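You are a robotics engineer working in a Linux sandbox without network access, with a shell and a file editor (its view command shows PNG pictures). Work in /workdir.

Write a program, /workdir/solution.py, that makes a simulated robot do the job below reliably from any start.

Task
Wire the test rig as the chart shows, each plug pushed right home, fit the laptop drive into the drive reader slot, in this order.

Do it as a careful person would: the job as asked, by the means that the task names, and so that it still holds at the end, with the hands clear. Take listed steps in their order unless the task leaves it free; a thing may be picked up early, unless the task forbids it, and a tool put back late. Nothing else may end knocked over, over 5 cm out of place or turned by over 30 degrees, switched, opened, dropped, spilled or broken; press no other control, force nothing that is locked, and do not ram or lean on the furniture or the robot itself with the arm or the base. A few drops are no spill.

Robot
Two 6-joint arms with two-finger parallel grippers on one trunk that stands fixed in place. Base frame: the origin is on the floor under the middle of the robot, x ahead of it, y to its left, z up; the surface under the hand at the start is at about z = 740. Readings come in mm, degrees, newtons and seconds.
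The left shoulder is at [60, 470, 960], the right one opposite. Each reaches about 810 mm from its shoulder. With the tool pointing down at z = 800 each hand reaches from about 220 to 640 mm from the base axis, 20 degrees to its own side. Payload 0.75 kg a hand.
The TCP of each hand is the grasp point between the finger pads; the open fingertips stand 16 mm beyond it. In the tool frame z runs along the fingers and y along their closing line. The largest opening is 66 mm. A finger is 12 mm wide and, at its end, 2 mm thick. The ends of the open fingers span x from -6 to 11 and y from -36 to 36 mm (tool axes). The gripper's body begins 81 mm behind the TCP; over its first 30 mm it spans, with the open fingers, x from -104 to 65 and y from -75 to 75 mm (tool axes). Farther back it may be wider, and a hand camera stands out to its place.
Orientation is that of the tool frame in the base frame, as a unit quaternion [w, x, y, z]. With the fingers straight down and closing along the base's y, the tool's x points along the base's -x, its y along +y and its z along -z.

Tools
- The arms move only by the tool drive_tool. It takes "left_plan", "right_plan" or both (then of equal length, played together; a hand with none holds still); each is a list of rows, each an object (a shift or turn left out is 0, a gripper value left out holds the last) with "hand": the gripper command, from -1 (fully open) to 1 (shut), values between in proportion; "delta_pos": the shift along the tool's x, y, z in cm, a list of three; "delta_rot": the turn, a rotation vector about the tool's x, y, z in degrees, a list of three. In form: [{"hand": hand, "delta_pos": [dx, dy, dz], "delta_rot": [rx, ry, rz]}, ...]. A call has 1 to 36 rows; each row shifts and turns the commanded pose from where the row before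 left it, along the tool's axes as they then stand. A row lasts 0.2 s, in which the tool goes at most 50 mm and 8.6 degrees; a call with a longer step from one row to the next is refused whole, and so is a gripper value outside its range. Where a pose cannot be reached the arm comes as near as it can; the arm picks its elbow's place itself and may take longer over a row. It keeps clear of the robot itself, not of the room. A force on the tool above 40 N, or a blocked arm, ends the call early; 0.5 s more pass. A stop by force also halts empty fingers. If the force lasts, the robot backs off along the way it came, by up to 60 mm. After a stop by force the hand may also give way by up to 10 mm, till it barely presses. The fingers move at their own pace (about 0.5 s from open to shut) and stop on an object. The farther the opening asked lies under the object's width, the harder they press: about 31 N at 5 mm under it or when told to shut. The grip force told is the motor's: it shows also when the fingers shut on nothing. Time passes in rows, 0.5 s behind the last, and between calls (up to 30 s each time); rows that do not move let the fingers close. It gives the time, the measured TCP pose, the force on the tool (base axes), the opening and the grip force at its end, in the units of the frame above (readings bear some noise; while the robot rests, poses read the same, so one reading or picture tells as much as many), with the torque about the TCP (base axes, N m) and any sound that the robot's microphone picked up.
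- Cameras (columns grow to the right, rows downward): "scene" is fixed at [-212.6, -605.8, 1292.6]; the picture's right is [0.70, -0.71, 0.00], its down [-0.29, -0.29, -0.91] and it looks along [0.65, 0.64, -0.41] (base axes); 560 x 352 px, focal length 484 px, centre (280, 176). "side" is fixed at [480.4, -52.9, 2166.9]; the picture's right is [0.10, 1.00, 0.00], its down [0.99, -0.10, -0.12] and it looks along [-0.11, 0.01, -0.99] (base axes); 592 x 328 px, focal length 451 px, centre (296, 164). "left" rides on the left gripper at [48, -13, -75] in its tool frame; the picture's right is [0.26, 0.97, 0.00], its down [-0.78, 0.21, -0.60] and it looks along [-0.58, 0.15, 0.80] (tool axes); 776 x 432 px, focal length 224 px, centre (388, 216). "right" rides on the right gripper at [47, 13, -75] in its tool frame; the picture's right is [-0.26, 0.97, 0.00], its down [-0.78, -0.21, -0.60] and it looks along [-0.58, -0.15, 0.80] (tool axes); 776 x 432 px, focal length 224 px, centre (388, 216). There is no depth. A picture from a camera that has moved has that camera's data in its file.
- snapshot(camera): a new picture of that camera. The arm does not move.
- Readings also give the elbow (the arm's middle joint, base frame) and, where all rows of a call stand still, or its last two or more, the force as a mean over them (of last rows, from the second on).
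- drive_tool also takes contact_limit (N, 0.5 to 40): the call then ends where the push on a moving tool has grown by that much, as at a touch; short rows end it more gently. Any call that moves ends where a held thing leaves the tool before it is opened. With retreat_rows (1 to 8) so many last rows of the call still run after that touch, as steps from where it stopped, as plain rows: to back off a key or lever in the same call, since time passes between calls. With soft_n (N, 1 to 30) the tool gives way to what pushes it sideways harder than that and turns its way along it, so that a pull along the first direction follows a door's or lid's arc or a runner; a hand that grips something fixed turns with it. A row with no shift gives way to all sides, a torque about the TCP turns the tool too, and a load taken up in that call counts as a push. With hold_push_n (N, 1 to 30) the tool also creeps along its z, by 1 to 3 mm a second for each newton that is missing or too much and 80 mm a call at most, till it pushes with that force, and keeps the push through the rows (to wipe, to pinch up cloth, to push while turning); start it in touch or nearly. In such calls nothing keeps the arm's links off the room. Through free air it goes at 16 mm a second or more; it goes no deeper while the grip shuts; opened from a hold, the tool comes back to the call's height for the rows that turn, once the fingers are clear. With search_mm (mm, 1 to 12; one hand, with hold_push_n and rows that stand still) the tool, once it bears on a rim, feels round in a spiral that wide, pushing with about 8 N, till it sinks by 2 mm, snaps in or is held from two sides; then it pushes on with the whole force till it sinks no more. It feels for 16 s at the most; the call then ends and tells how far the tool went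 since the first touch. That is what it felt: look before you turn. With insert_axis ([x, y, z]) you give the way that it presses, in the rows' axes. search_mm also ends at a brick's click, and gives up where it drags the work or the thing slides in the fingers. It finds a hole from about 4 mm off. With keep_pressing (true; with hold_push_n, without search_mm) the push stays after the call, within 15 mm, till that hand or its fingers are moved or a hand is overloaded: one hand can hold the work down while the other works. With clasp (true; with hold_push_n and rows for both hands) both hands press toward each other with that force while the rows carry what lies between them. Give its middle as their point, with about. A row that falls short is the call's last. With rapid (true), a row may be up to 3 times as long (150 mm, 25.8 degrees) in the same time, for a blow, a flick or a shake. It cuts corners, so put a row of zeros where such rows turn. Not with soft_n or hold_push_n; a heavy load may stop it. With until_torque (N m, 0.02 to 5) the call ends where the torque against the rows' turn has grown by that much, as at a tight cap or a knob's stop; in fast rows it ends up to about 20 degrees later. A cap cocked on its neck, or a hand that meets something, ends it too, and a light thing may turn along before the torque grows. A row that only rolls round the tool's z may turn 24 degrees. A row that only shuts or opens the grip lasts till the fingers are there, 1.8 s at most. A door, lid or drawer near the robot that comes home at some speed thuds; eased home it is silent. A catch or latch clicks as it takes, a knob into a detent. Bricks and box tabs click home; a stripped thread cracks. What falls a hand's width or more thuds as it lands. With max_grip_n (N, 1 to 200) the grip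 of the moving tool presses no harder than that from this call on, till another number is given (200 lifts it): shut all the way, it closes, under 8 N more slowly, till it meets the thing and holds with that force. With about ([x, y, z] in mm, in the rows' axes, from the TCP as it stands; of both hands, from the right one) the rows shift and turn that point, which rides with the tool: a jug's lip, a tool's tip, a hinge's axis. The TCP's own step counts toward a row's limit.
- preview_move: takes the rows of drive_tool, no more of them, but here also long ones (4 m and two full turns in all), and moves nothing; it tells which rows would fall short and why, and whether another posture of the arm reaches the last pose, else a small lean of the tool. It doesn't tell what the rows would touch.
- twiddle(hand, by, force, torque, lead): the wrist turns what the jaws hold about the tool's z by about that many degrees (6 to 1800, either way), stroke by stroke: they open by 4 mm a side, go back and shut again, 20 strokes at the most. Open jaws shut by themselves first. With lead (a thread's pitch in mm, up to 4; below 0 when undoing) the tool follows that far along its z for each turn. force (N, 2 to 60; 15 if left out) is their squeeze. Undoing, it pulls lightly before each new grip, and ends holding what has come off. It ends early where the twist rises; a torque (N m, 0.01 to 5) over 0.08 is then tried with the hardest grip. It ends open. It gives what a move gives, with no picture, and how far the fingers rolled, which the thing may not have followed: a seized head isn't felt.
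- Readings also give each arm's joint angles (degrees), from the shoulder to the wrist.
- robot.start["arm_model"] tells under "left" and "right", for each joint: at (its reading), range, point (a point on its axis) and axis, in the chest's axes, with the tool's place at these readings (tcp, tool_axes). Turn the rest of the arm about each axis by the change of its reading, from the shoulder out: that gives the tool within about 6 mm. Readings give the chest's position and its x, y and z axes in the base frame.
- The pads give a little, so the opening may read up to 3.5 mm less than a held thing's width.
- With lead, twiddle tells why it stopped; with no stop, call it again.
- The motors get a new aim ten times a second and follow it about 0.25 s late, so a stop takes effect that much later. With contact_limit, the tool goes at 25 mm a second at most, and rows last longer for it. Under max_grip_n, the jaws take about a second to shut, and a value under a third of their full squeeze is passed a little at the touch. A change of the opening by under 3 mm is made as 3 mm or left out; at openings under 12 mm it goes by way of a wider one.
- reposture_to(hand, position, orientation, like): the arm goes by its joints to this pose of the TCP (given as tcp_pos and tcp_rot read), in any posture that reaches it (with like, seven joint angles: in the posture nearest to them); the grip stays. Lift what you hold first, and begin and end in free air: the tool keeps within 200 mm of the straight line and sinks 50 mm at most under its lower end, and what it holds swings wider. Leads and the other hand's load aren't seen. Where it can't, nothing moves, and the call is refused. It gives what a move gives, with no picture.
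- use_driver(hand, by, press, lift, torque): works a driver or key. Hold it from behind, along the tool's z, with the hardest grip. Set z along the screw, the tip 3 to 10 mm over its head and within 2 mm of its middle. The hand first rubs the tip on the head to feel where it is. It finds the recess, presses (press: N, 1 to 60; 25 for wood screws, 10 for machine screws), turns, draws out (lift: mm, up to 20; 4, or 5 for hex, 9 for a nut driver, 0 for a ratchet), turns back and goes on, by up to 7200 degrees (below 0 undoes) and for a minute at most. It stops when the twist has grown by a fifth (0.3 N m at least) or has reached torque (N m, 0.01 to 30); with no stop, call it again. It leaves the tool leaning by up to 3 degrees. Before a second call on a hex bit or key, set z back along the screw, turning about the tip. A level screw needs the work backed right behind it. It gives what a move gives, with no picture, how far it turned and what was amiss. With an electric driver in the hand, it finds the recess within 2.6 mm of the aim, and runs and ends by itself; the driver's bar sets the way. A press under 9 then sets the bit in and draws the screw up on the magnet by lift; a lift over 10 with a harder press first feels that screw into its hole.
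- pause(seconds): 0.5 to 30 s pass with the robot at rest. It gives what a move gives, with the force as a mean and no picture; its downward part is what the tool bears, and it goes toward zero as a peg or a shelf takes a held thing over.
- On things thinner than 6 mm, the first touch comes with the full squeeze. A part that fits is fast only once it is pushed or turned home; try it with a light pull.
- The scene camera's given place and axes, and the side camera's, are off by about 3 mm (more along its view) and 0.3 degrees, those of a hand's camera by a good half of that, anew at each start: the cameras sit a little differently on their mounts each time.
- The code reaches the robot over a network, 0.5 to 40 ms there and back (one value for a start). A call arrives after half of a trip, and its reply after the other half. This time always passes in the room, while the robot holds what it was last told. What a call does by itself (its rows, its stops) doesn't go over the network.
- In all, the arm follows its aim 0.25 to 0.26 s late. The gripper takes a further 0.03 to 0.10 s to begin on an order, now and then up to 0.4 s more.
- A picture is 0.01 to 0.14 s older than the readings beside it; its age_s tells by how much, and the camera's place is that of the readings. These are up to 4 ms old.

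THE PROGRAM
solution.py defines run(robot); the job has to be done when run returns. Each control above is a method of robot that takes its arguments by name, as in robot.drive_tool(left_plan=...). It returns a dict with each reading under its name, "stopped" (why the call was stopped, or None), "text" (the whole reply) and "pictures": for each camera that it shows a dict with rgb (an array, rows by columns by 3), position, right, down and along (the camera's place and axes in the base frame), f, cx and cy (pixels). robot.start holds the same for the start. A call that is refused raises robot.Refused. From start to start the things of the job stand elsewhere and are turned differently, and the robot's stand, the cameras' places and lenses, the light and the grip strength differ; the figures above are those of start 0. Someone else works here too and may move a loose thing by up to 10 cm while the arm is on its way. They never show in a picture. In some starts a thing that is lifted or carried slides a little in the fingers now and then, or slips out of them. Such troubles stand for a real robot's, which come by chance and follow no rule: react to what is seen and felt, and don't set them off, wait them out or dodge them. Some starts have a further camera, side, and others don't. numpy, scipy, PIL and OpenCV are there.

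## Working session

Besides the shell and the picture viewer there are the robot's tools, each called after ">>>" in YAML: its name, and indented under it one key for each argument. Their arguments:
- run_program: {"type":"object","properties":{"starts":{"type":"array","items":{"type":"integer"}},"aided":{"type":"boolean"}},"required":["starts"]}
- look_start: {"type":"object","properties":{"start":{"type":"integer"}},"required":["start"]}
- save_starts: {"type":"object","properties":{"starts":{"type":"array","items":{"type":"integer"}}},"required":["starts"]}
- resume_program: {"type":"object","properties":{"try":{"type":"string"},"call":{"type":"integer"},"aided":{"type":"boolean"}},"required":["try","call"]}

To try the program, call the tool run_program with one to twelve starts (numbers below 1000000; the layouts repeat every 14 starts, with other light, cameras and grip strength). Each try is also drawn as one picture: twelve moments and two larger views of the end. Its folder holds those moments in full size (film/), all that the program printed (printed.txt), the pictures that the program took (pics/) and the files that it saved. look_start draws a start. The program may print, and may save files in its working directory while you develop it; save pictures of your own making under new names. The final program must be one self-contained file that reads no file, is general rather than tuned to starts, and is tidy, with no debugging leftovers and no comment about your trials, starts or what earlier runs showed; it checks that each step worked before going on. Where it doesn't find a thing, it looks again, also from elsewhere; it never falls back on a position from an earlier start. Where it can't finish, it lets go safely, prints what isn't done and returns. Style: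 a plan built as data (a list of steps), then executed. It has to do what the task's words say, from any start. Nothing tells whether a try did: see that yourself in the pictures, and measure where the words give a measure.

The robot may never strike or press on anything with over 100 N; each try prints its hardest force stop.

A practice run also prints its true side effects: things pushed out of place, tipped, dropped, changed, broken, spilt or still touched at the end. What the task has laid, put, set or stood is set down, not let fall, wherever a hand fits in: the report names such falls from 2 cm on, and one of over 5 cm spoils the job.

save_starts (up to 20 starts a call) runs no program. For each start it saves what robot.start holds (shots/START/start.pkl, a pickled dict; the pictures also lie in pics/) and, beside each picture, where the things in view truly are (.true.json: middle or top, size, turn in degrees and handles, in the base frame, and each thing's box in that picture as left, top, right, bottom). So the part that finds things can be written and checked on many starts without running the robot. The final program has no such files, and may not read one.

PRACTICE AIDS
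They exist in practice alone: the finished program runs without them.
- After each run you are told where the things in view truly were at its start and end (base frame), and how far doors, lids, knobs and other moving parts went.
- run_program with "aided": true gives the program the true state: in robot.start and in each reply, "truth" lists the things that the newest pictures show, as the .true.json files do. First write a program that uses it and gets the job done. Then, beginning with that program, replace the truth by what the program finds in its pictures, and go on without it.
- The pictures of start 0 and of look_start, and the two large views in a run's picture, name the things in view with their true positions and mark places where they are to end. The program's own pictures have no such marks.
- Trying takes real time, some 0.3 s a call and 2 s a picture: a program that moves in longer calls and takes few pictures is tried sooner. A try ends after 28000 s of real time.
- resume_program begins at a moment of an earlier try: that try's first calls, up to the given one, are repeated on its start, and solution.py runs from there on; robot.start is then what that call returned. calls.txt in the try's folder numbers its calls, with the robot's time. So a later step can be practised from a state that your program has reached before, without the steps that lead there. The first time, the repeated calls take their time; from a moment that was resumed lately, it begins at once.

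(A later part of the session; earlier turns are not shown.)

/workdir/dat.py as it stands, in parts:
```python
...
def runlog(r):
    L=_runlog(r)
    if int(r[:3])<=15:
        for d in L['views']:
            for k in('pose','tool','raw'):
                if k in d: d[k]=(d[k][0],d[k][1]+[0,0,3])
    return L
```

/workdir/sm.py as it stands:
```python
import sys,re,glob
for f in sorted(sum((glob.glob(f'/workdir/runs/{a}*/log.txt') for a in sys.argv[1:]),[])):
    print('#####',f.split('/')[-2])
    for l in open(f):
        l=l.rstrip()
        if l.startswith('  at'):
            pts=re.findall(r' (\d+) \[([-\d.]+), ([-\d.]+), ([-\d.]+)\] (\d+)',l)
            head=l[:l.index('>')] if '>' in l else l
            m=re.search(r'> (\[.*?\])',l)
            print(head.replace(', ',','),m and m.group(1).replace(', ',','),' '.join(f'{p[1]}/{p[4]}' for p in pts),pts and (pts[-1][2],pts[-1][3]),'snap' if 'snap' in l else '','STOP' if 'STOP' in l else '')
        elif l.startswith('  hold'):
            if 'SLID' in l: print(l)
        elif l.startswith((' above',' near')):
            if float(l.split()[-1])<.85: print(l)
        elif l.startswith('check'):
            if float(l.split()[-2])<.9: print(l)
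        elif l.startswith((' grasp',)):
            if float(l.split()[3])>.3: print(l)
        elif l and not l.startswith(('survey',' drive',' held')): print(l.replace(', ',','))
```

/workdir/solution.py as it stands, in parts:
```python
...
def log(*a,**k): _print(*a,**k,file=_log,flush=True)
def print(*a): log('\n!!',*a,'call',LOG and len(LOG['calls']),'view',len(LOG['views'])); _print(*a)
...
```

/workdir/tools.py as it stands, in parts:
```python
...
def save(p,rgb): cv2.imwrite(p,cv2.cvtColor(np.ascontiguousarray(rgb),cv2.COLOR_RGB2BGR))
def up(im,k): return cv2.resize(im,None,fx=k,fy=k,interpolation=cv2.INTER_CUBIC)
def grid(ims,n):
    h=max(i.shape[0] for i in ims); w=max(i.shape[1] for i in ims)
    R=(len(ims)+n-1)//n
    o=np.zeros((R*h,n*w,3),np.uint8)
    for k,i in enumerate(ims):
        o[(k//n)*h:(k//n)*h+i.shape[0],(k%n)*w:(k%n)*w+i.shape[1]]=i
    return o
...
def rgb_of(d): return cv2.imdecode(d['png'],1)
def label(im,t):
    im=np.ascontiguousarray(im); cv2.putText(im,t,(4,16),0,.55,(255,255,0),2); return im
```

```bash
cd /workdir && python sm.py 019_start19 019_start20 | cut -c1-190; grep -h "check\|STOP" runs/019_start18/log.txt | cut -c1-260;  grep -h "check" runs/019_start19/log.txt
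```

```text
##### 019_start19
order cost 0.17489500671181496
== green -96.0 [-66.8,-36.9] 26 t=59
 down [0.8,-1.1,-0.1,0.5,-1.5,-1.0] grip 13.9 [0.9,0.3,0.0,0.3,1.3,1.1] 0.72
  at (0,0) [-2.5,-0.3,0.1] [0.4,0.2,-0.0]  [0.5,0.3,-0.0] 3.8/10 5.0/16 8.4/16 9.5/25 10.5/36 10.5/4 ('-0.1', '-0.1')  STOP
  at (0,0) [-2.0,-0.9,-1.0] [0.1,0.2,-0.0]  [1.8,0.6,1.0] 3.0/12 4.0/16 5.2/19 7.6/19 9.0/26 9.6/39 9.7/3 ('0.6', '0.8')  STOP
  at (1.3,0) [-2.2,1.0,-0.4] [0.1,-0.2,-0.1]  [1.6,2.8,0.0] 1.9/21 1.9/24 2.0/28 ('2.6', '-0.2')  
  at (-1.3,0) [-0.9,-0.7,1.0] [0.6,0.1,0.2]  [1.0,-2.5,0.3] 1.9/12 2.2/18 2.3/23 ('-2.5', '0.3')  
  at (0,1.3) [-2.2,-0.4,-0.5] [0.1,0.2,0.2]  [2.0,0.8,1.5] 4.9/12 5.9/18 7.0/17 7.4/22 8.2/29 8.6/36 9.7/4 ('0.5', '1.8')  STOP
  hold 0.48 0.74 [-0.8, -0.2, -1.1, 0.1, 4.5, -0.7]  SLID  hold 0.72 0.72 [0.3, -0.1, -0.1, -0.1, -0.2, 0.0]   hold 0.72 0.72 [0.0, -0.1, 0.0, -0.1, -0.1, -0.1]
  at (0,-1.3) [-2.4,1.2,-1.2] [-0.0,0.1,-0.0]  [2.5,0.9,-0.5] 4.0/14 7.1/13 10.5/22 14.2/20 ('0.1', '-0.1') snap 
== blue 0.0 [-66.7,105.3] 3 t=210
 down [0.6,0.5,-0.2,1.0,-0.9,0.2] grip 14.8 [0.2,-0.9,0.3,-0.3,-0.5,-1.7] 0.80
  at (0,0) [-3.1,-1.1,-0.7] [0.3,0.5,-0.5]  [2.3,1.2,0.1] 2.5/20 2.5/21 2.6/23 2.8/33 2.8/36 2.4/7 ('1.7', '-0.5')  STOP
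  at (0,0) [-2.5,0.4,-0.7] [-0.0,0.1,0.1]  [2.3,0.1,-0.7] 2.7/20 2.8/24 2.8/24 2.8/30 3.0/35 2.3/4 ('0.5', '-1.0')  STOP
  at (1.3,0) [-2.2,2.7,-1.0] [0.0,0.0,-0.1]  [1.5,0.0,-0.2] 3.5/4 5.0/13 6.9/20 8.1/29 11.9/26 ('-1.6', '-0.5') snap 
== blue 138.0 [-89.6,147.2] 46 t=295
 down [0.9,-0.4,-0.5,0.2,-0.4,0.2] grip 14.8 [-0.2,-0.1,0.3,-0.2,0.1,-0.4] 0.84
  at (0,0) [-1.8,0.5,1.0] [0.4,0.2,0.1]  [1.3,0.0,-0.9] 2.9/6 4.1/18 5.7/26 6.9/26 10.6/31 ('-0.6', '-0.5') snap 
== green 96.0 [-100.7,47.3] 49 t=341
 down [1.6,-0.3,-0.3,1.3,-0.9,-0.3] grip 13.9 [-0.5,0.0,-0.1,-0.5,1.6,-0.9] 0.56
  hold 0.60 0.72 [0.1, -0.2, 0.4, -0.0, -3.1, 0.4]  SLID  hold 0.66 0.68 [-0.1, 0.1, 0.2, -0.1, -0.5, 0.2]   hold 0.68 0.63 [-0.5, 0.0, 0.7, 0.1, -0.8, -0.1]
  at (0,0) [-1.3,0.7,-0.7] [0.3,0.2,-0.5]  [2.1,-0.1,0.3] 3.3/11 5.0/13 7.4/18 9.4/21 10.2/31 14.1/27 ('-0.7', '0.1') snap 
== red 222.0 [-121.9,260.5] -18 t=397
 down [1.0,-0.7,-0.4,-0.4,0.1,0.2] grip 10.7 [-0.3,0.8,0.6,0.1,0.2,1.5] 0.54
  hold 0.63 0.84 [-0.8, -0.7, 2.2, 0.0, -2.2, -0.8]  SLID  hold 0.86 0.84 [0.1, -0.1, -0.0, -0.0, -0.2, -0.4]   hold 0.86 0.86 [-0.2, -0.1, 0.2, -0.0, -0.1, -0.2]
  at (0,0) [-1.8,0.0,0.4] [-0.0,-0.2,-0.2]  [-0.7,0.2,1.0] 1.2/17 1.2/21 1.2/27 ('2.4', '2.1')  
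  at (0,0) [-1.2,-1.4,0.7] [-0.4,-0.4,-0.1]  [1.0,-0.3,-0.3] 2.0/19 2.5/16 3.1/18 4.0/18 6.0/17 6.6/29 10.6/25 ('-0.1', '1.3') snap 
== black 264.0 [-15.0,355.2] 9 t=468
 down [0.9,-0.4,-0.5,-0.6,-0.9,-0.2] grip 18.8 [-1.1,0.1,0.5,0.6,0.3,-0.1] 1.00
  hold 0.76 0.96 [-1.0, 0.0, 1.1, -0.1, -2.0, 0.6]  SLID  hold 0.98 0.98 [-0.0, 0.0, 0.0, 0.0, -0.0, 0.1]   hold 0.94 0.94 [0.2, 0.1, -0.1, 0.1, -0.2, 0.1]
  at (0,0) [-2.8,0.2,0.3] [0.4,-0.2,0.0]  [0.6,-1.1,0.2] 0.8/14 1.1/21 3.8/26 4.9/23 8.9/25 ('0.1', '0.1') snap 
== red 329.0 [-89.2,367.1] 52 t=516
 down [-0.2,-0.5,0.1,0.5,0.4,1.0] grip 10.7 [2.9,0.5,-0.2,-0.6,0.2,-0.2] 0.70
  at (0,0) [-1.9,0.2,-0.2] [0.0,-0.4,-0.3]  [0.7,-0.2,0.2] 4.0/3 4.7/17 5.9/11 6.4/21 7.3/30 7.7/33 8.1/5 ('0.4', '0.9')  STOP
  hold 0.45 0.74 [-2.1, -0.4, -0.2, -0.0, 6.2, 0.0]  SLID  hold 0.78 0.78 [-0.3, -0.1, 0.0, 0.0, 0.7, -0.1]   hold 0.78 0.78 [-1.2, -0.3, 0.6, 0.0, 0.9, -0.1]
  at (0,0) [-2.4,0.5,-1.5] [-0.4,-0.3,-0.2]  [1.6,-0.2,0.2] 2.6/12 4.1/16 5.4/14 7.8/24 9.8/26 12.1/31 ('-0.4', '0.5') snap 
== black 440.0 [-48.0,415.5] 36 t=591
 down [-1.4,0.4,-0.1,-1.1,-0.8,-0.3] grip 19.1 [2.2,0.9,0.7,0.4,-1.3,1.9] 0.71
  hold 0.83 0.94 [-2.2, -0.5, 1.5, -0.2, 1.3, 0.1]  SLID  hold 0.94 0.94 [-0.1, -0.1, 0.0, 0.0, 0.2, -0.1]   hold 0.91 0.91 [0.1, -0.0, -0.1, 0.0, 0.0, -0.2] NL
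  at (0,0) [-2.0,-0.8,0.9] [-0.1,0.0,0.2]  [0.1,-0.5,-0.0] 0.7/8 2.3/17 3.7/20 6.8/19 9.1/27 ('-0.6', '0.1') snap 
check black 440.0 [1.8, -0.8, 0.5, -1.1, 1.4, 0.0] 0.69 True
check black 264.0 [1.9, -0.0, 0.5, -0.9, 0.8, -0.7] 0.69 True
check blue 0.0 [2.9, 1.8, 0.0, 0.3, 0.1, -1.2] 0.25 True
 grip 5.8
 [-1.1,-1.4,23.8] [-1.0,-0.4,21.8] [0.6,1.7,21.6] [0.8,1.4,15.7] held [-0.2,0.4,-0.8,0.2,0.7,0.1] 1.00
 [0.2,1.2,27.5] [1.1,-0.3,24.8] [-1.3,0.3,13.0] [-2.4,-0.2,7.7] [-1.5,0.2,1.1] 8 [-2.7,0.3,-5.1]  16 [-3.6,1.7,-5.9]  24 [-2.9,1.2,-8.3]  30 [-3.5,0.8,-12.9]
 seated ([2.1,-1.6,0.6,-0.2,0.4,-0.1],np.float64(1.0))
wired 8 t 732.5
##### 019_start20
order cost 1.2376316596667638
== green -96.0 [-60.4,-40.6] 18 t=58
 grasp right cost 0.6 [-13.4, 0.0, 12.0] 15
 down [0.8,0.3,-0.3,0.3,-0.5,0.1] grip 13.8 [-0.5,-0.1,0.5,0.6,0.5,-0.2] 0.81
  at (0,0) [-1.1,0.2,0.1] [0.3,-0.2,-0.1]  [2.1,-0.1,-0.2] 4.0/7 5.7/14 8.0/18 8.9/25 9.7/27 14.1/33 ('-0.2', '0.7') snap 
== blue 0.0 [-76.4,123.6] -20 t=106
 down [-0.9,0.2,-0.3,-0.3,0.3,0.4] grip 14.8 [1.1,-0.3,0.5,0.1,-0.4,-0.0] 0.91
  at (0,0) [-2.1,0.2,-0.2] [0.2,-0.1,-0.1]  [1.0,-0.7,-0.4] 2.5/14 3.0/10 4.2/14 6.5/24 10.5/25 ('-0.6', '-0.3') snap 
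== green 96.0 [-86.9,47.3] 46 t=151
 near [-0.3, 0.4, 0.3, 0.7, -0.3, 0.4] 0.84
 down [-1.4,0.3,-0.7,1.0,-1.1,-0.5] grip 13.8 [2.8,-0.1,0.2,0.1,1.6,1.8] 0.45
!! Trouble with the green lead into the test computer's LAN socket: the fingers did not close on its plug alone call 104 view 29
== green 96.0 [-87.1,47.8] 47 t=176
 near [0.0, 0.3, 0.1, 0.6, -0.1, 0.1] 0.83
 down [0.2,-0.8,-0.7,0.7,-1.1,-0.1] grip 14.0 [2.8,0.5,0.1,0.1,1.2,1.8] 0.56
  hold 0.34 0.76 [-3.4, -0.3, 3.6, -0.2, -25.9, -0.4]  SLID  hold 0.76 0.80 [0.4, -0.1, 0.3, -0.3, -6.5, -0.1]   hold 0.70 0.82 [0.5, -0.1, 0.2, -0.3, -7.0, -0.1]  SLID  hold 0.82 0.84 [0.2,
  at (0,0) [-1.8,0.4,-0.2] [-0.1,-0.1,0.1]  [1.7,0.0,-0.0] 3.5/24 3.8/32 4.1/11 5.0/35 11.9/10 13.6/20 ('0.2', '5.6')  STOP
  hold 0.24 0.98 [-6.2, 0.1, -1.9, -0.2, 2.1, -0.6]  SLID  hold 1.00 1.00 [-0.1, -0.1, -0.0, -0.2, 0.8, -0.2]   hold 0.98 1.00 [-0.1, -0.1, 0.0, -0.3, 0.7, -0.4]
  at (1.3,0) [-1.9,2.0,0.8] [-0.2,0.0,-0.1]  [0.9,0.1,-0.1] 3.6/4 7.1/6 7.5/5 ('-0.1', '0.7')  STOP
  at (-1.3,0) [-2.1,-0.6,-0.3] [0.4,-0.2,-0.1]  [1.0,-0.7,-0.2] 4.0/26 5.4/18 7.8/34 7.9/4 ('0.1', '2.1')  STOP
  at (0,1.3) [-2.7,0.1,1.7] [0.2,-0.2,0.0]  [1.1,-0.1,1.4] 4.3/9 4.8/21 7.0/18 8.6/28 8.6/5 ('0.1', '2.9')  STOP
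  at (0,-1.3) [-1.5,-0.5,-0.9] [0.2,-0.1,0.1]  [1.4,-0.1,-1.4] 4.1/19 6.6/7 6.8/40 6.7/7 ('-0.3', '-0.6')  STOP
  at (1.5,1.5) [-2.0,2.3,2.0] [-0.1,-0.3,0.1]  [1.7,0.7,1.2] 2.1/7 2.9/23 7.4/19 7.4/6 ('-0.1', '0.6')  STOP
  at (-1.5,-1.5) [-3.3,-1.6,0.2] [0.3,-0.3,-0.1]  [1.3,-2.8,-1.9] 1.5/6 1.4/32 2.0/32 ('-2.4', '-1.6')  
  at (-1.5,1.5) [-1.8,-0.5,2.3] [0.4,-0.4,0.1]  [1.3,-1.8,1.8] 2.2/8 2.2/17 2.3/31 ('-2.2', '1.8')  
  at (1.5,-1.5) [-1.2,1.1,-1.5] [0.2,-0.1,0.1]  [0.8,1.2,-1.2] 3.9/25 7.4/26 7.6/6 ('-0.3', '1.3')  STOP
!! Trouble with the green lead into the test computer's LAN socket: its plug would not go in call 255 view 55
== green 96.0 [-45.7,92.6] 13 t=398
 down [0.8,0.2,-0.6,0.0,-0.1,-0.9] grip 13.8 [-0.1,-0.1,0.6,0.6,0.2,1.4] 0.61
  at (0,0) [-2.0,0.4,0.3] [0.4,0.4,0.1]  [2.1,0.6,-1.3] 5.3/16 6.1/21 8.3/26 8.8/28 9.1/34 9.5/30 10.8/4 ('0.4', '-0.3')  STOP
  at (0,0) [-2.4,0.7,-0.3] [0.5,-0.0,0.2]  [0.7,0.5,-0.2] 3.9/15 3.9/8 4.2/21 5.3/14 7.0/30 8.4/25 9.2/5 ('0.5', '-0.2')  STOP
  at (1.3,0) [-2.0,1.1,-0.3] [0.5,-0.2,0.4]  [1.7,1.2,0.4] 4.6/17 5.4/18 6.6/23 7.3/18 9.2/29 9.7/33 10.3/5 ('0.3', '0.3')  STOP
  hold 0.73 0.84 [-1.4, 0.1, 0.6, 0.1, 5.1, -0.8]  SLID  hold 0.83 0.83 [-0.3, -0.1, 0.1, -0.1, 0.4, -0.3]   hold 0.83 0.83 [-0.3, -0.1, 0.1, -0.1, 0.3, -0.3]
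  at (-1.3,0) [-2.1,-2.9,-0.1] [0.4,0.1,0.4]  [2.7,-0.1,0.7] 4.6/18 7.9/18 9.4/30 11.4/19 14.6/31 ('-0.3', '0.1') snap 
== blue 138.0 [-83.7,182.1] 70 t=514
 near [1.3, -0.0, 0.5, 2.6, 0.1, 0.2] 0.81
 down [1.4,0.1,0.2,-0.1,-0.1,-0.5] grip 15.1 [-0.3,-2.1,-0.0,0.1,-0.1,-0.6] 0.46
!! Trouble with the blue lead into the test computer's USB 3 socket: the fingers did not close on its plug alone call 357 view 72
== blue 138.0 [-81.9,177.0] 60 t=539
 near [1.6, -0.2, 0.4, 7.4, -0.3, -0.0] 0.66
 down [1.4,-0.3,-0.0,0.4,-0.5,-0.3] grip 15.1 [2.8,-2.0,-0.1,-0.5,0.6,-1.1] 0.41
!! Trouble with the blue lead into the test computer's USB 3 socket: the fingers did not close on its plug alone call 373 view 76
== blue 138.0 [-80.2,175.5] 58 t=564
 near [2.2, -0.3, 0.4, 6.1, 0.7, -0.2] 0.65
 down [0.4,0.4,-0.5,0.2,-0.0,0.2] grip 15.1 [-2.8,-1.0,0.7,2.0,1.2,-1.0] 0.38
!! Trouble with the blue lead into the test computer's USB 3 socket: the fingers did not close on its plug alone call 387 view 80
== blue 138.0 [-78.7,174.7] 57 t=586
 near [2.2, -0.1, 0.3, 5.3, 0.5, 0.2] 0.66
 down [1.0,0.3,-0.2,-0.1,0.2,-0.2] grip 15.1 [1.6,-2.3,0.3,-0.8,-0.4,-3.3] 0.46
!! Trouble with the blue lead into the test computer's USB 3 socket: the fingers did not close on its plug alone call 403 view 84
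== blue 138.0 [-77.9,173.9] 57 t=611
 near [1.9, -0.6, 0.3, 5.1, 0.3, -0.2] 0.67
 down [0.0,-0.4,0.0,0.4,-0.4,-0.2] grip 15.1 [2.4,-1.1,-0.3,-0.5,0.6,-0.2] 0.40
!! Trouble with the blue lead into the test computer's USB 3 socket: the fingers did not close on its plug alone call 417 view 88
!! Not done: the blue lead into the test computer's USB 3 socket call 420 view 88
!! Not done: the red lead into the power unit's 19 V socket call 420 view 88
!! Not done: the red lead into the test computer's DC IN socket call 420 view 88
!! Not done: the black lead into the test computer's VIDEO socket call 420 view 88
!! Not done: the black lead into the monitor's VIDEO socket call 420 view 88
!! Not done: the check of the wiring call 420 view 88
!! Not done: the drive into the reader's slot call 420 view 88
wired 3 t 635.8
  at (0, 0) [-1.1, 0.8, 0.3] [0.3, -0.1, 0.5] > [-0.2, -0.7, -0.7] 6 [0.7, -0.9, -0.9] 14   10 [2.1, -1.0, -0.8] 18   14 [3.0, -1.3, -0.9] 24   18 [3.9, -1.1, -0.8] 30   22 [4.5, -0.9, -1.0] 33   26 [5.5, -0.5, -1.0] 39   30 [6.3, -0.9, -0.8] 4  STOP
check black 440.0 [2.1, -0.7, 0.3, -0.5, 0.6, 0.9] 0.66 True
check red 329.0 [0.6, -0.1, -0.3, 0.2, -0.1, 0.1] 1.00 True
check black 264.0 [2.2, 0.4, 0.2, -0.1, 0.0, -1.3] 0.64 True
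check red 222.0 [0.8, -0.1, -0.1, 0.0, 0.4, -0.7] 1.00 True
check blue 138.0 [-0.2, -0.2, 0.4, 0.9, -0.2, 0.1] 1.00 True
check green 96.0 [-0.3, -0.2, 0.3, 1.1, 0.5, 0.1] 1.00 True
check blue 0.0 [-1.6, 0.5, 0.2, 1.2, -0.5, -2.3] 1.00 True
check green -96.0 [-0.6, 0.4, 0.0, 0.7, 0.4, -0.6] 1.00 True
check black 440.0 [1.8, -0.8, 0.5, -1.1, 1.4, 0.0] 0.69 True
check red 329.0 [0.5, -0.1, -0.2, 0.1, 0.4, -0.1] 1.00 True
check black 264.0 [1.9, -0.0, 0.5, -0.9, 0.8, -0.7] 0.69 True
check red 222.0 [0.4, 0.2, -0.2, 0.1, 0.5, -1.4] 1.00 True
check blue 138.0 [-0.3, -0.3, 0.5, 1.3, -0.2, -0.1] 1.00 True
check green 96.0 [-0.4, -0.5, 0.2, 0.7, 0.3, 1.7] 1.00 True
check blue 0.0 [2.9, 1.8, 0.0, 0.3, 0.1, -1.2] 0.25 True
check green -96.0 [-0.4, 0.1, -0.2, 0.3, 0.4, -0.4] 1.00 True
```

```bash
cd /workdir && cat > vv.py <<'E'
# usage: vv.py cols zoom run:id,id run:id ...
import sys
from tools import *
import glob
n=int(sys.argv[1]); k=float(sys.argv[2]); ims=[]
for a in sys.argv[3:]:
    r,ids=a.split(':'); r=glob.glob(f'/workdir/runs/{r}')[0].split('/')[-1]; V=runlog(r)['views']
    if ids=='': print([(i,v['tag']) for i,v in enumerate(V)]); continue
    for i in map(int,ids.split(',')):
        im=rgb_of(V[i])
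        im=up(im[40:270,258:518][::-1,::-1],k) if k>1 else cv2.resize(im[::-1,::-1][100:,100:700],None,fx=k,fy=k,interpolation=cv2.INTER_AREA)
        ims.append(label((255*(im/255.)**.75).astype('u1'),f"{r[4:]} {i} {V[i]['tag']}"))
if ims: save('tmp/f.png',grid(ims,n))
E
python vv.py 3 1 019_start19: ; python - <<'E'
from dat import *
for r,c0,c1 in (('019_start17',178,188),('019_start15',92,103)):
    L=runlog(r)
    for n,kw,rep,tag in L['calls'][c0:c1]:
        side='left' if r[-1]=='7' else 'right'
        rows=kw.get(side+'_plan',[])
        print(n,len(rows),np.round(np.sum([x.get('delta_pos',[0,0,0]) for x in rows],0)*10,1) if rows else '',rep.get(side+'_tcp_pos'),rep.get(side+'_contact_force'),rep.get(side+'_opening'),tag)
E
```

```text
[(0, None), (1, 'cal'), (2, 'cal'), (3, 'cal'), (4, 'cal'), (5, 'cal'), (6, 'survey'), (7, 'survey'), (8, 'survey'), (9, 'survey'), (10, 'survey'), (11, 'survey'), (12, 'drive seek'), (13, 'green seek'), (14, 'green above'), (15, 'green near'), (16, 'green gripped'), (17, 'pre'), (18, 'close'), (19, 'pre'), (20, 'close'), (21, 'pre'), (22, 'close'), (23, 'pre'), (24, 'close'), (25, 'pre'), (26, 'close'), (27, 'pre'), (28, 'pre'), (29, 'close'), (30, 'blue seek'), (31, 'blue above'), (32, 'blue near'), (33, 'blue gripped'), (34, 'pre'), (35, 'close'), (36, 'pre'), (37, 'close'), (38, 'pre'), (39, 'close'), (40, 'blue seek'), (41, 'blue above'), (42, 'blue near'), (43, 'blue gripped'), (44, 'pre'), (45, 'close'), (46, 'green seek'), (47, 'green above'), (48, 'green near'), (49, 'green gripped'), (50, 'pre'), (51, 'pre'), (52, 'close'), (53, 'red seek'), (54, 'red above'), (55, 'red near'), (56, 'red gripped'), (57, 'pre'), (58, 'pre'), (59, 'close'), (60, 'pre'), (61, 'close'), (62, 'black seek'), (63, 'black above'), (64, 'black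 near'), (65, 'black gripped'), (66, 'pre'), (67, 'pre'), (68, 'close'), (69, 'red seek'), (70, 'red above'), (71, 'red near'), (72, 'red gripped'), (73, 'pre'), (74, 'close'), (75, 'pre'), (76, 'pre'), (77, 'close'), (78, 'black seek'), (79, 'black above'), (80, 'black near'), (81, 'black gripped'), (82, 'pre'), (83, 'pre'), (84, 'close'), (85, 'check black'), (86, 'check red'), (87, 'check black'), (88, 'check red'), (89, 'check blue'), (90, 'check green'), (91, 'check blue'), (92, 'check green'), (93, 'drive seek'), (94, 'drive above'), (95, 'drive above'), (96, 'drive held'), (97, 'drive held'), (98, 'drive held'), (99, 'drive check')]
drive_tool 3 [0 0 0] [467.2, 160.8, 807.0] [-1.2, 2.5, 2.9] 0.0 black above
drive_tool 7 [ 7.6 -8.5 28.7] [471.4, 157.3, 776.7] [-8.1, 8.1, 3.7] 0.0 black above
drive_tool 3 [0 0 0] [471.8, 157.8, 777.0] [1.0, -1.1, 0.4] 29.0 black above
snapshot 0  None None None black near
drive_tool 18 [12.1  9.  20.1] [474.8, 156.5, 768.2] [1.4, -4.9, 18.1] 29.6 black near
drive_tool 10 [6.1 6.6 8.3] [475.6, 157.0, 768.3] [4.2, -7.4, 23.7] 29.1 black near
drive_tool 10 [6.7 6.7 7.9] [476.0, 157.5, 768.4] [4.5, -8.8, 31.2] 29.0 black near
drive_tool 10 [9.9 5.2 6.3] [475.6, 157.1, 769.6] [-3.2, 0.6, 3.7] 29.0 black near
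drive_tool 3 [0 0 0] [475.8, 157.5, 769.9] [-2.7, 2.4, 0.6] 0.0 black near
snapshot 0  None None None black gripped
snapshot 0  None None None green above
drive_tool 3 [0 0 0] [389.3, -352.8, 808.4] [-0.6, 0.0, 3.6] 0.0 green above
drive_tool 8 [ 9.5 11.8 31.4] [398.1, -350.5, 774.6] [-6.8, -3.6, 4.3] 0.0 green above
drive_tool 3 [0 0 0] [399.0, -351.1, 774.4] [-4.6, -4.8, 4.6] 23.9 green above
snapshot 0  None None None green near
drive_tool 18 [ 10.4 -12.3  18. ] [399.9, -351.6, 767.7] [0.5, 2.6, 31.1] 24.6 green near
drive_tool 10 [ 5.5 -6.5  9.8] [400.2, -351.4, 768.4] [-3.8, 0.3, 7.2] 24.4 green near
drive_tool 11 [ 5.7 -6.9 10.4] [401.7, -352.0, 768.2] [-2.0, 1.8, 24.0] 24.6 green near
drive_tool 11 [ 6.3 -8.2  9.6] [402.6, -352.3, 768.8] [-2.7, 0.5, 8.1] 24.6 green near
drive_tool 3 [0 0 0] [402.3, -352.4, 769.0] [-1.4, 0.3, 1.3] 0.0 green near
snapshot 0  None None None green gripped
```

```bash
cd /workdir && python vv.py 3 1 019_start19:40,44,46,50,53,91
```

```text
(no output)
```

View /workdir/tmp/f.png

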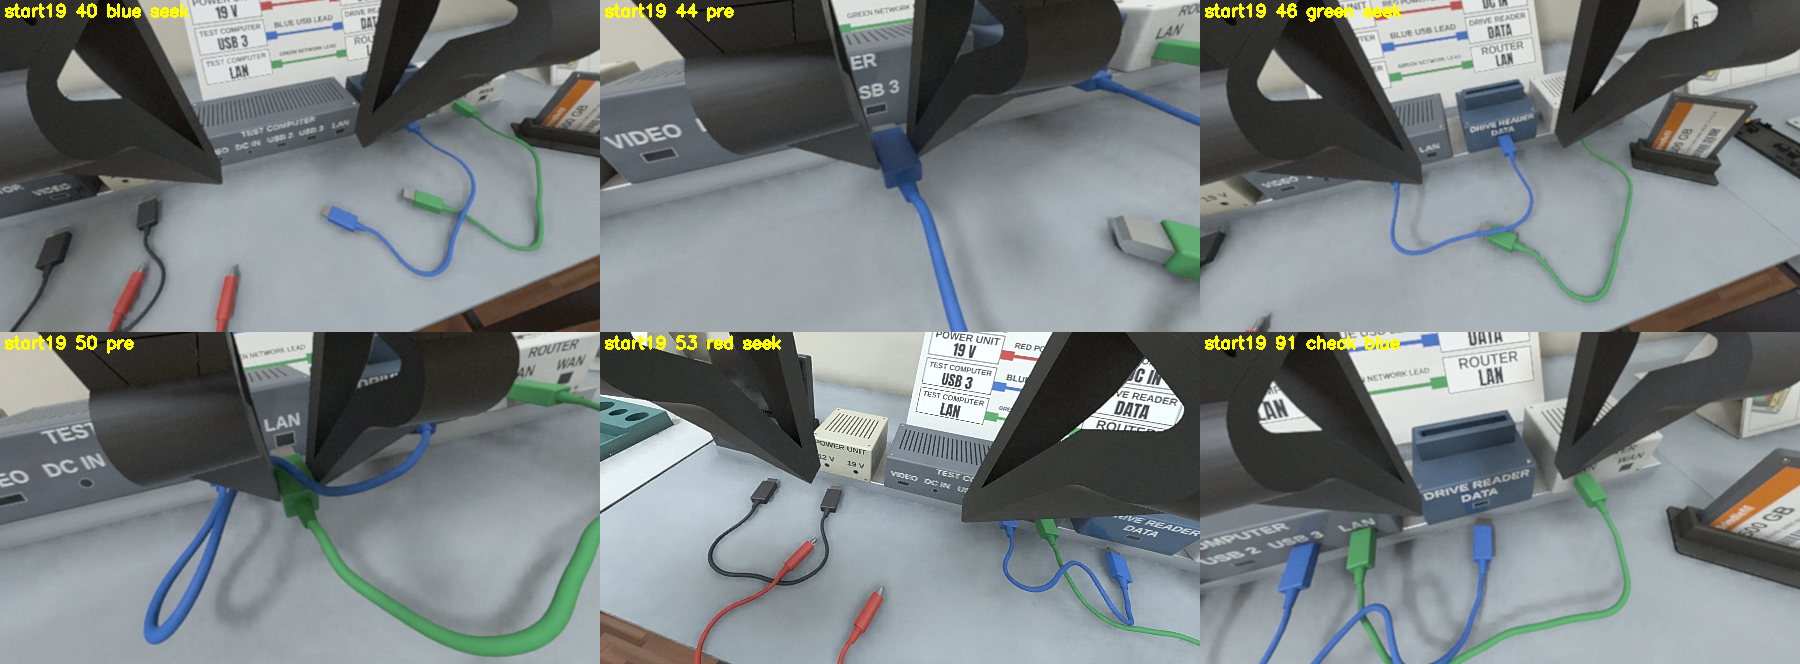

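```bash
cd /workdir && cat > an22.py <<'E'
import re,glob,sys,numpy as np
np.set_printoptions(suppress=True,precision=2,linewidth=200)
R={}
for f in sorted(sum((glob.glob(f'runs/{a}*/log.txt') for a in sys.argv[1:]),[])):
    for l in open(f):
        if l.startswith('=='): col=l.split()[1]; sy=l.split()[2]
        if l.startswith('  hold'): h=eval(re.findall(r'\[.*?\]',l)[-1]); sl='SLID' in l
        if l.startswith('  at') and 'snap' in l and not sl:
            pts=np.array([[float(x) for x in p] for p in re.findall(r' \d+ \[([-\d.]+), ([-\d.]+), ([-\d.]+)\]',l)])
            m=pts[(pts[:,0]>4)][:-1]
            if len(m): R.setdefault(col,[]).append([h[0],h[2],h[4],h[2]-np.radians(h[4])*10,*m[:,1:].mean(0),pts[-1,0]])
for c,r in R.items():
    r=np.array(r); print(c,len(r),'wide x,z,pitch,nosez | in-socket y,z | snap x\n',r.mean(0),r.std(0),'corr',np.corrcoef(r[:,3],-r[:,5])[0,1])
E
python an22.py 019; python vv.py 3 2.2 019_start19:85,87,91 019_start20:26,28,33 019_start20:70,71,72
```

```text
green 9 wide x,z,pitch,nosez | in-socket y,z | snap x
 [-0.69  0.42  0.7   0.3  -0.08  0.24 14.06] [0.35 0.39 1.61 0.58 0.31 0.62 0.38] corr 0.7079640293489614
blue 9 wide x,z,pitch,nosez | in-socket y,z | snap x
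 [-0.82  0.68  0.18  0.65 -0.05 -0.2  10.58] [0.49 0.35 0.67 0.33 0.61 0.34 0.72] corr 0.5622015050116231
red 8 wide x,z,pitch,nosez | in-socket y,z | snap x
 [-0.11  0.5  -0.91  0.66 -0.09  0.27 10.61] [0.36 0.24 0.97 0.33 0.27 0.56 0.72] corr -0.2283221381982307
black 8 wide x,z,pitch,nosez | in-socket y,z | snap x
 [-0.36  0.11 -0.05  0.12 -0.19 -0.12  9.74] [0.54 0.55 1.59 0.38 0.17 0.55 0.94] corr 0.962803749747031
```

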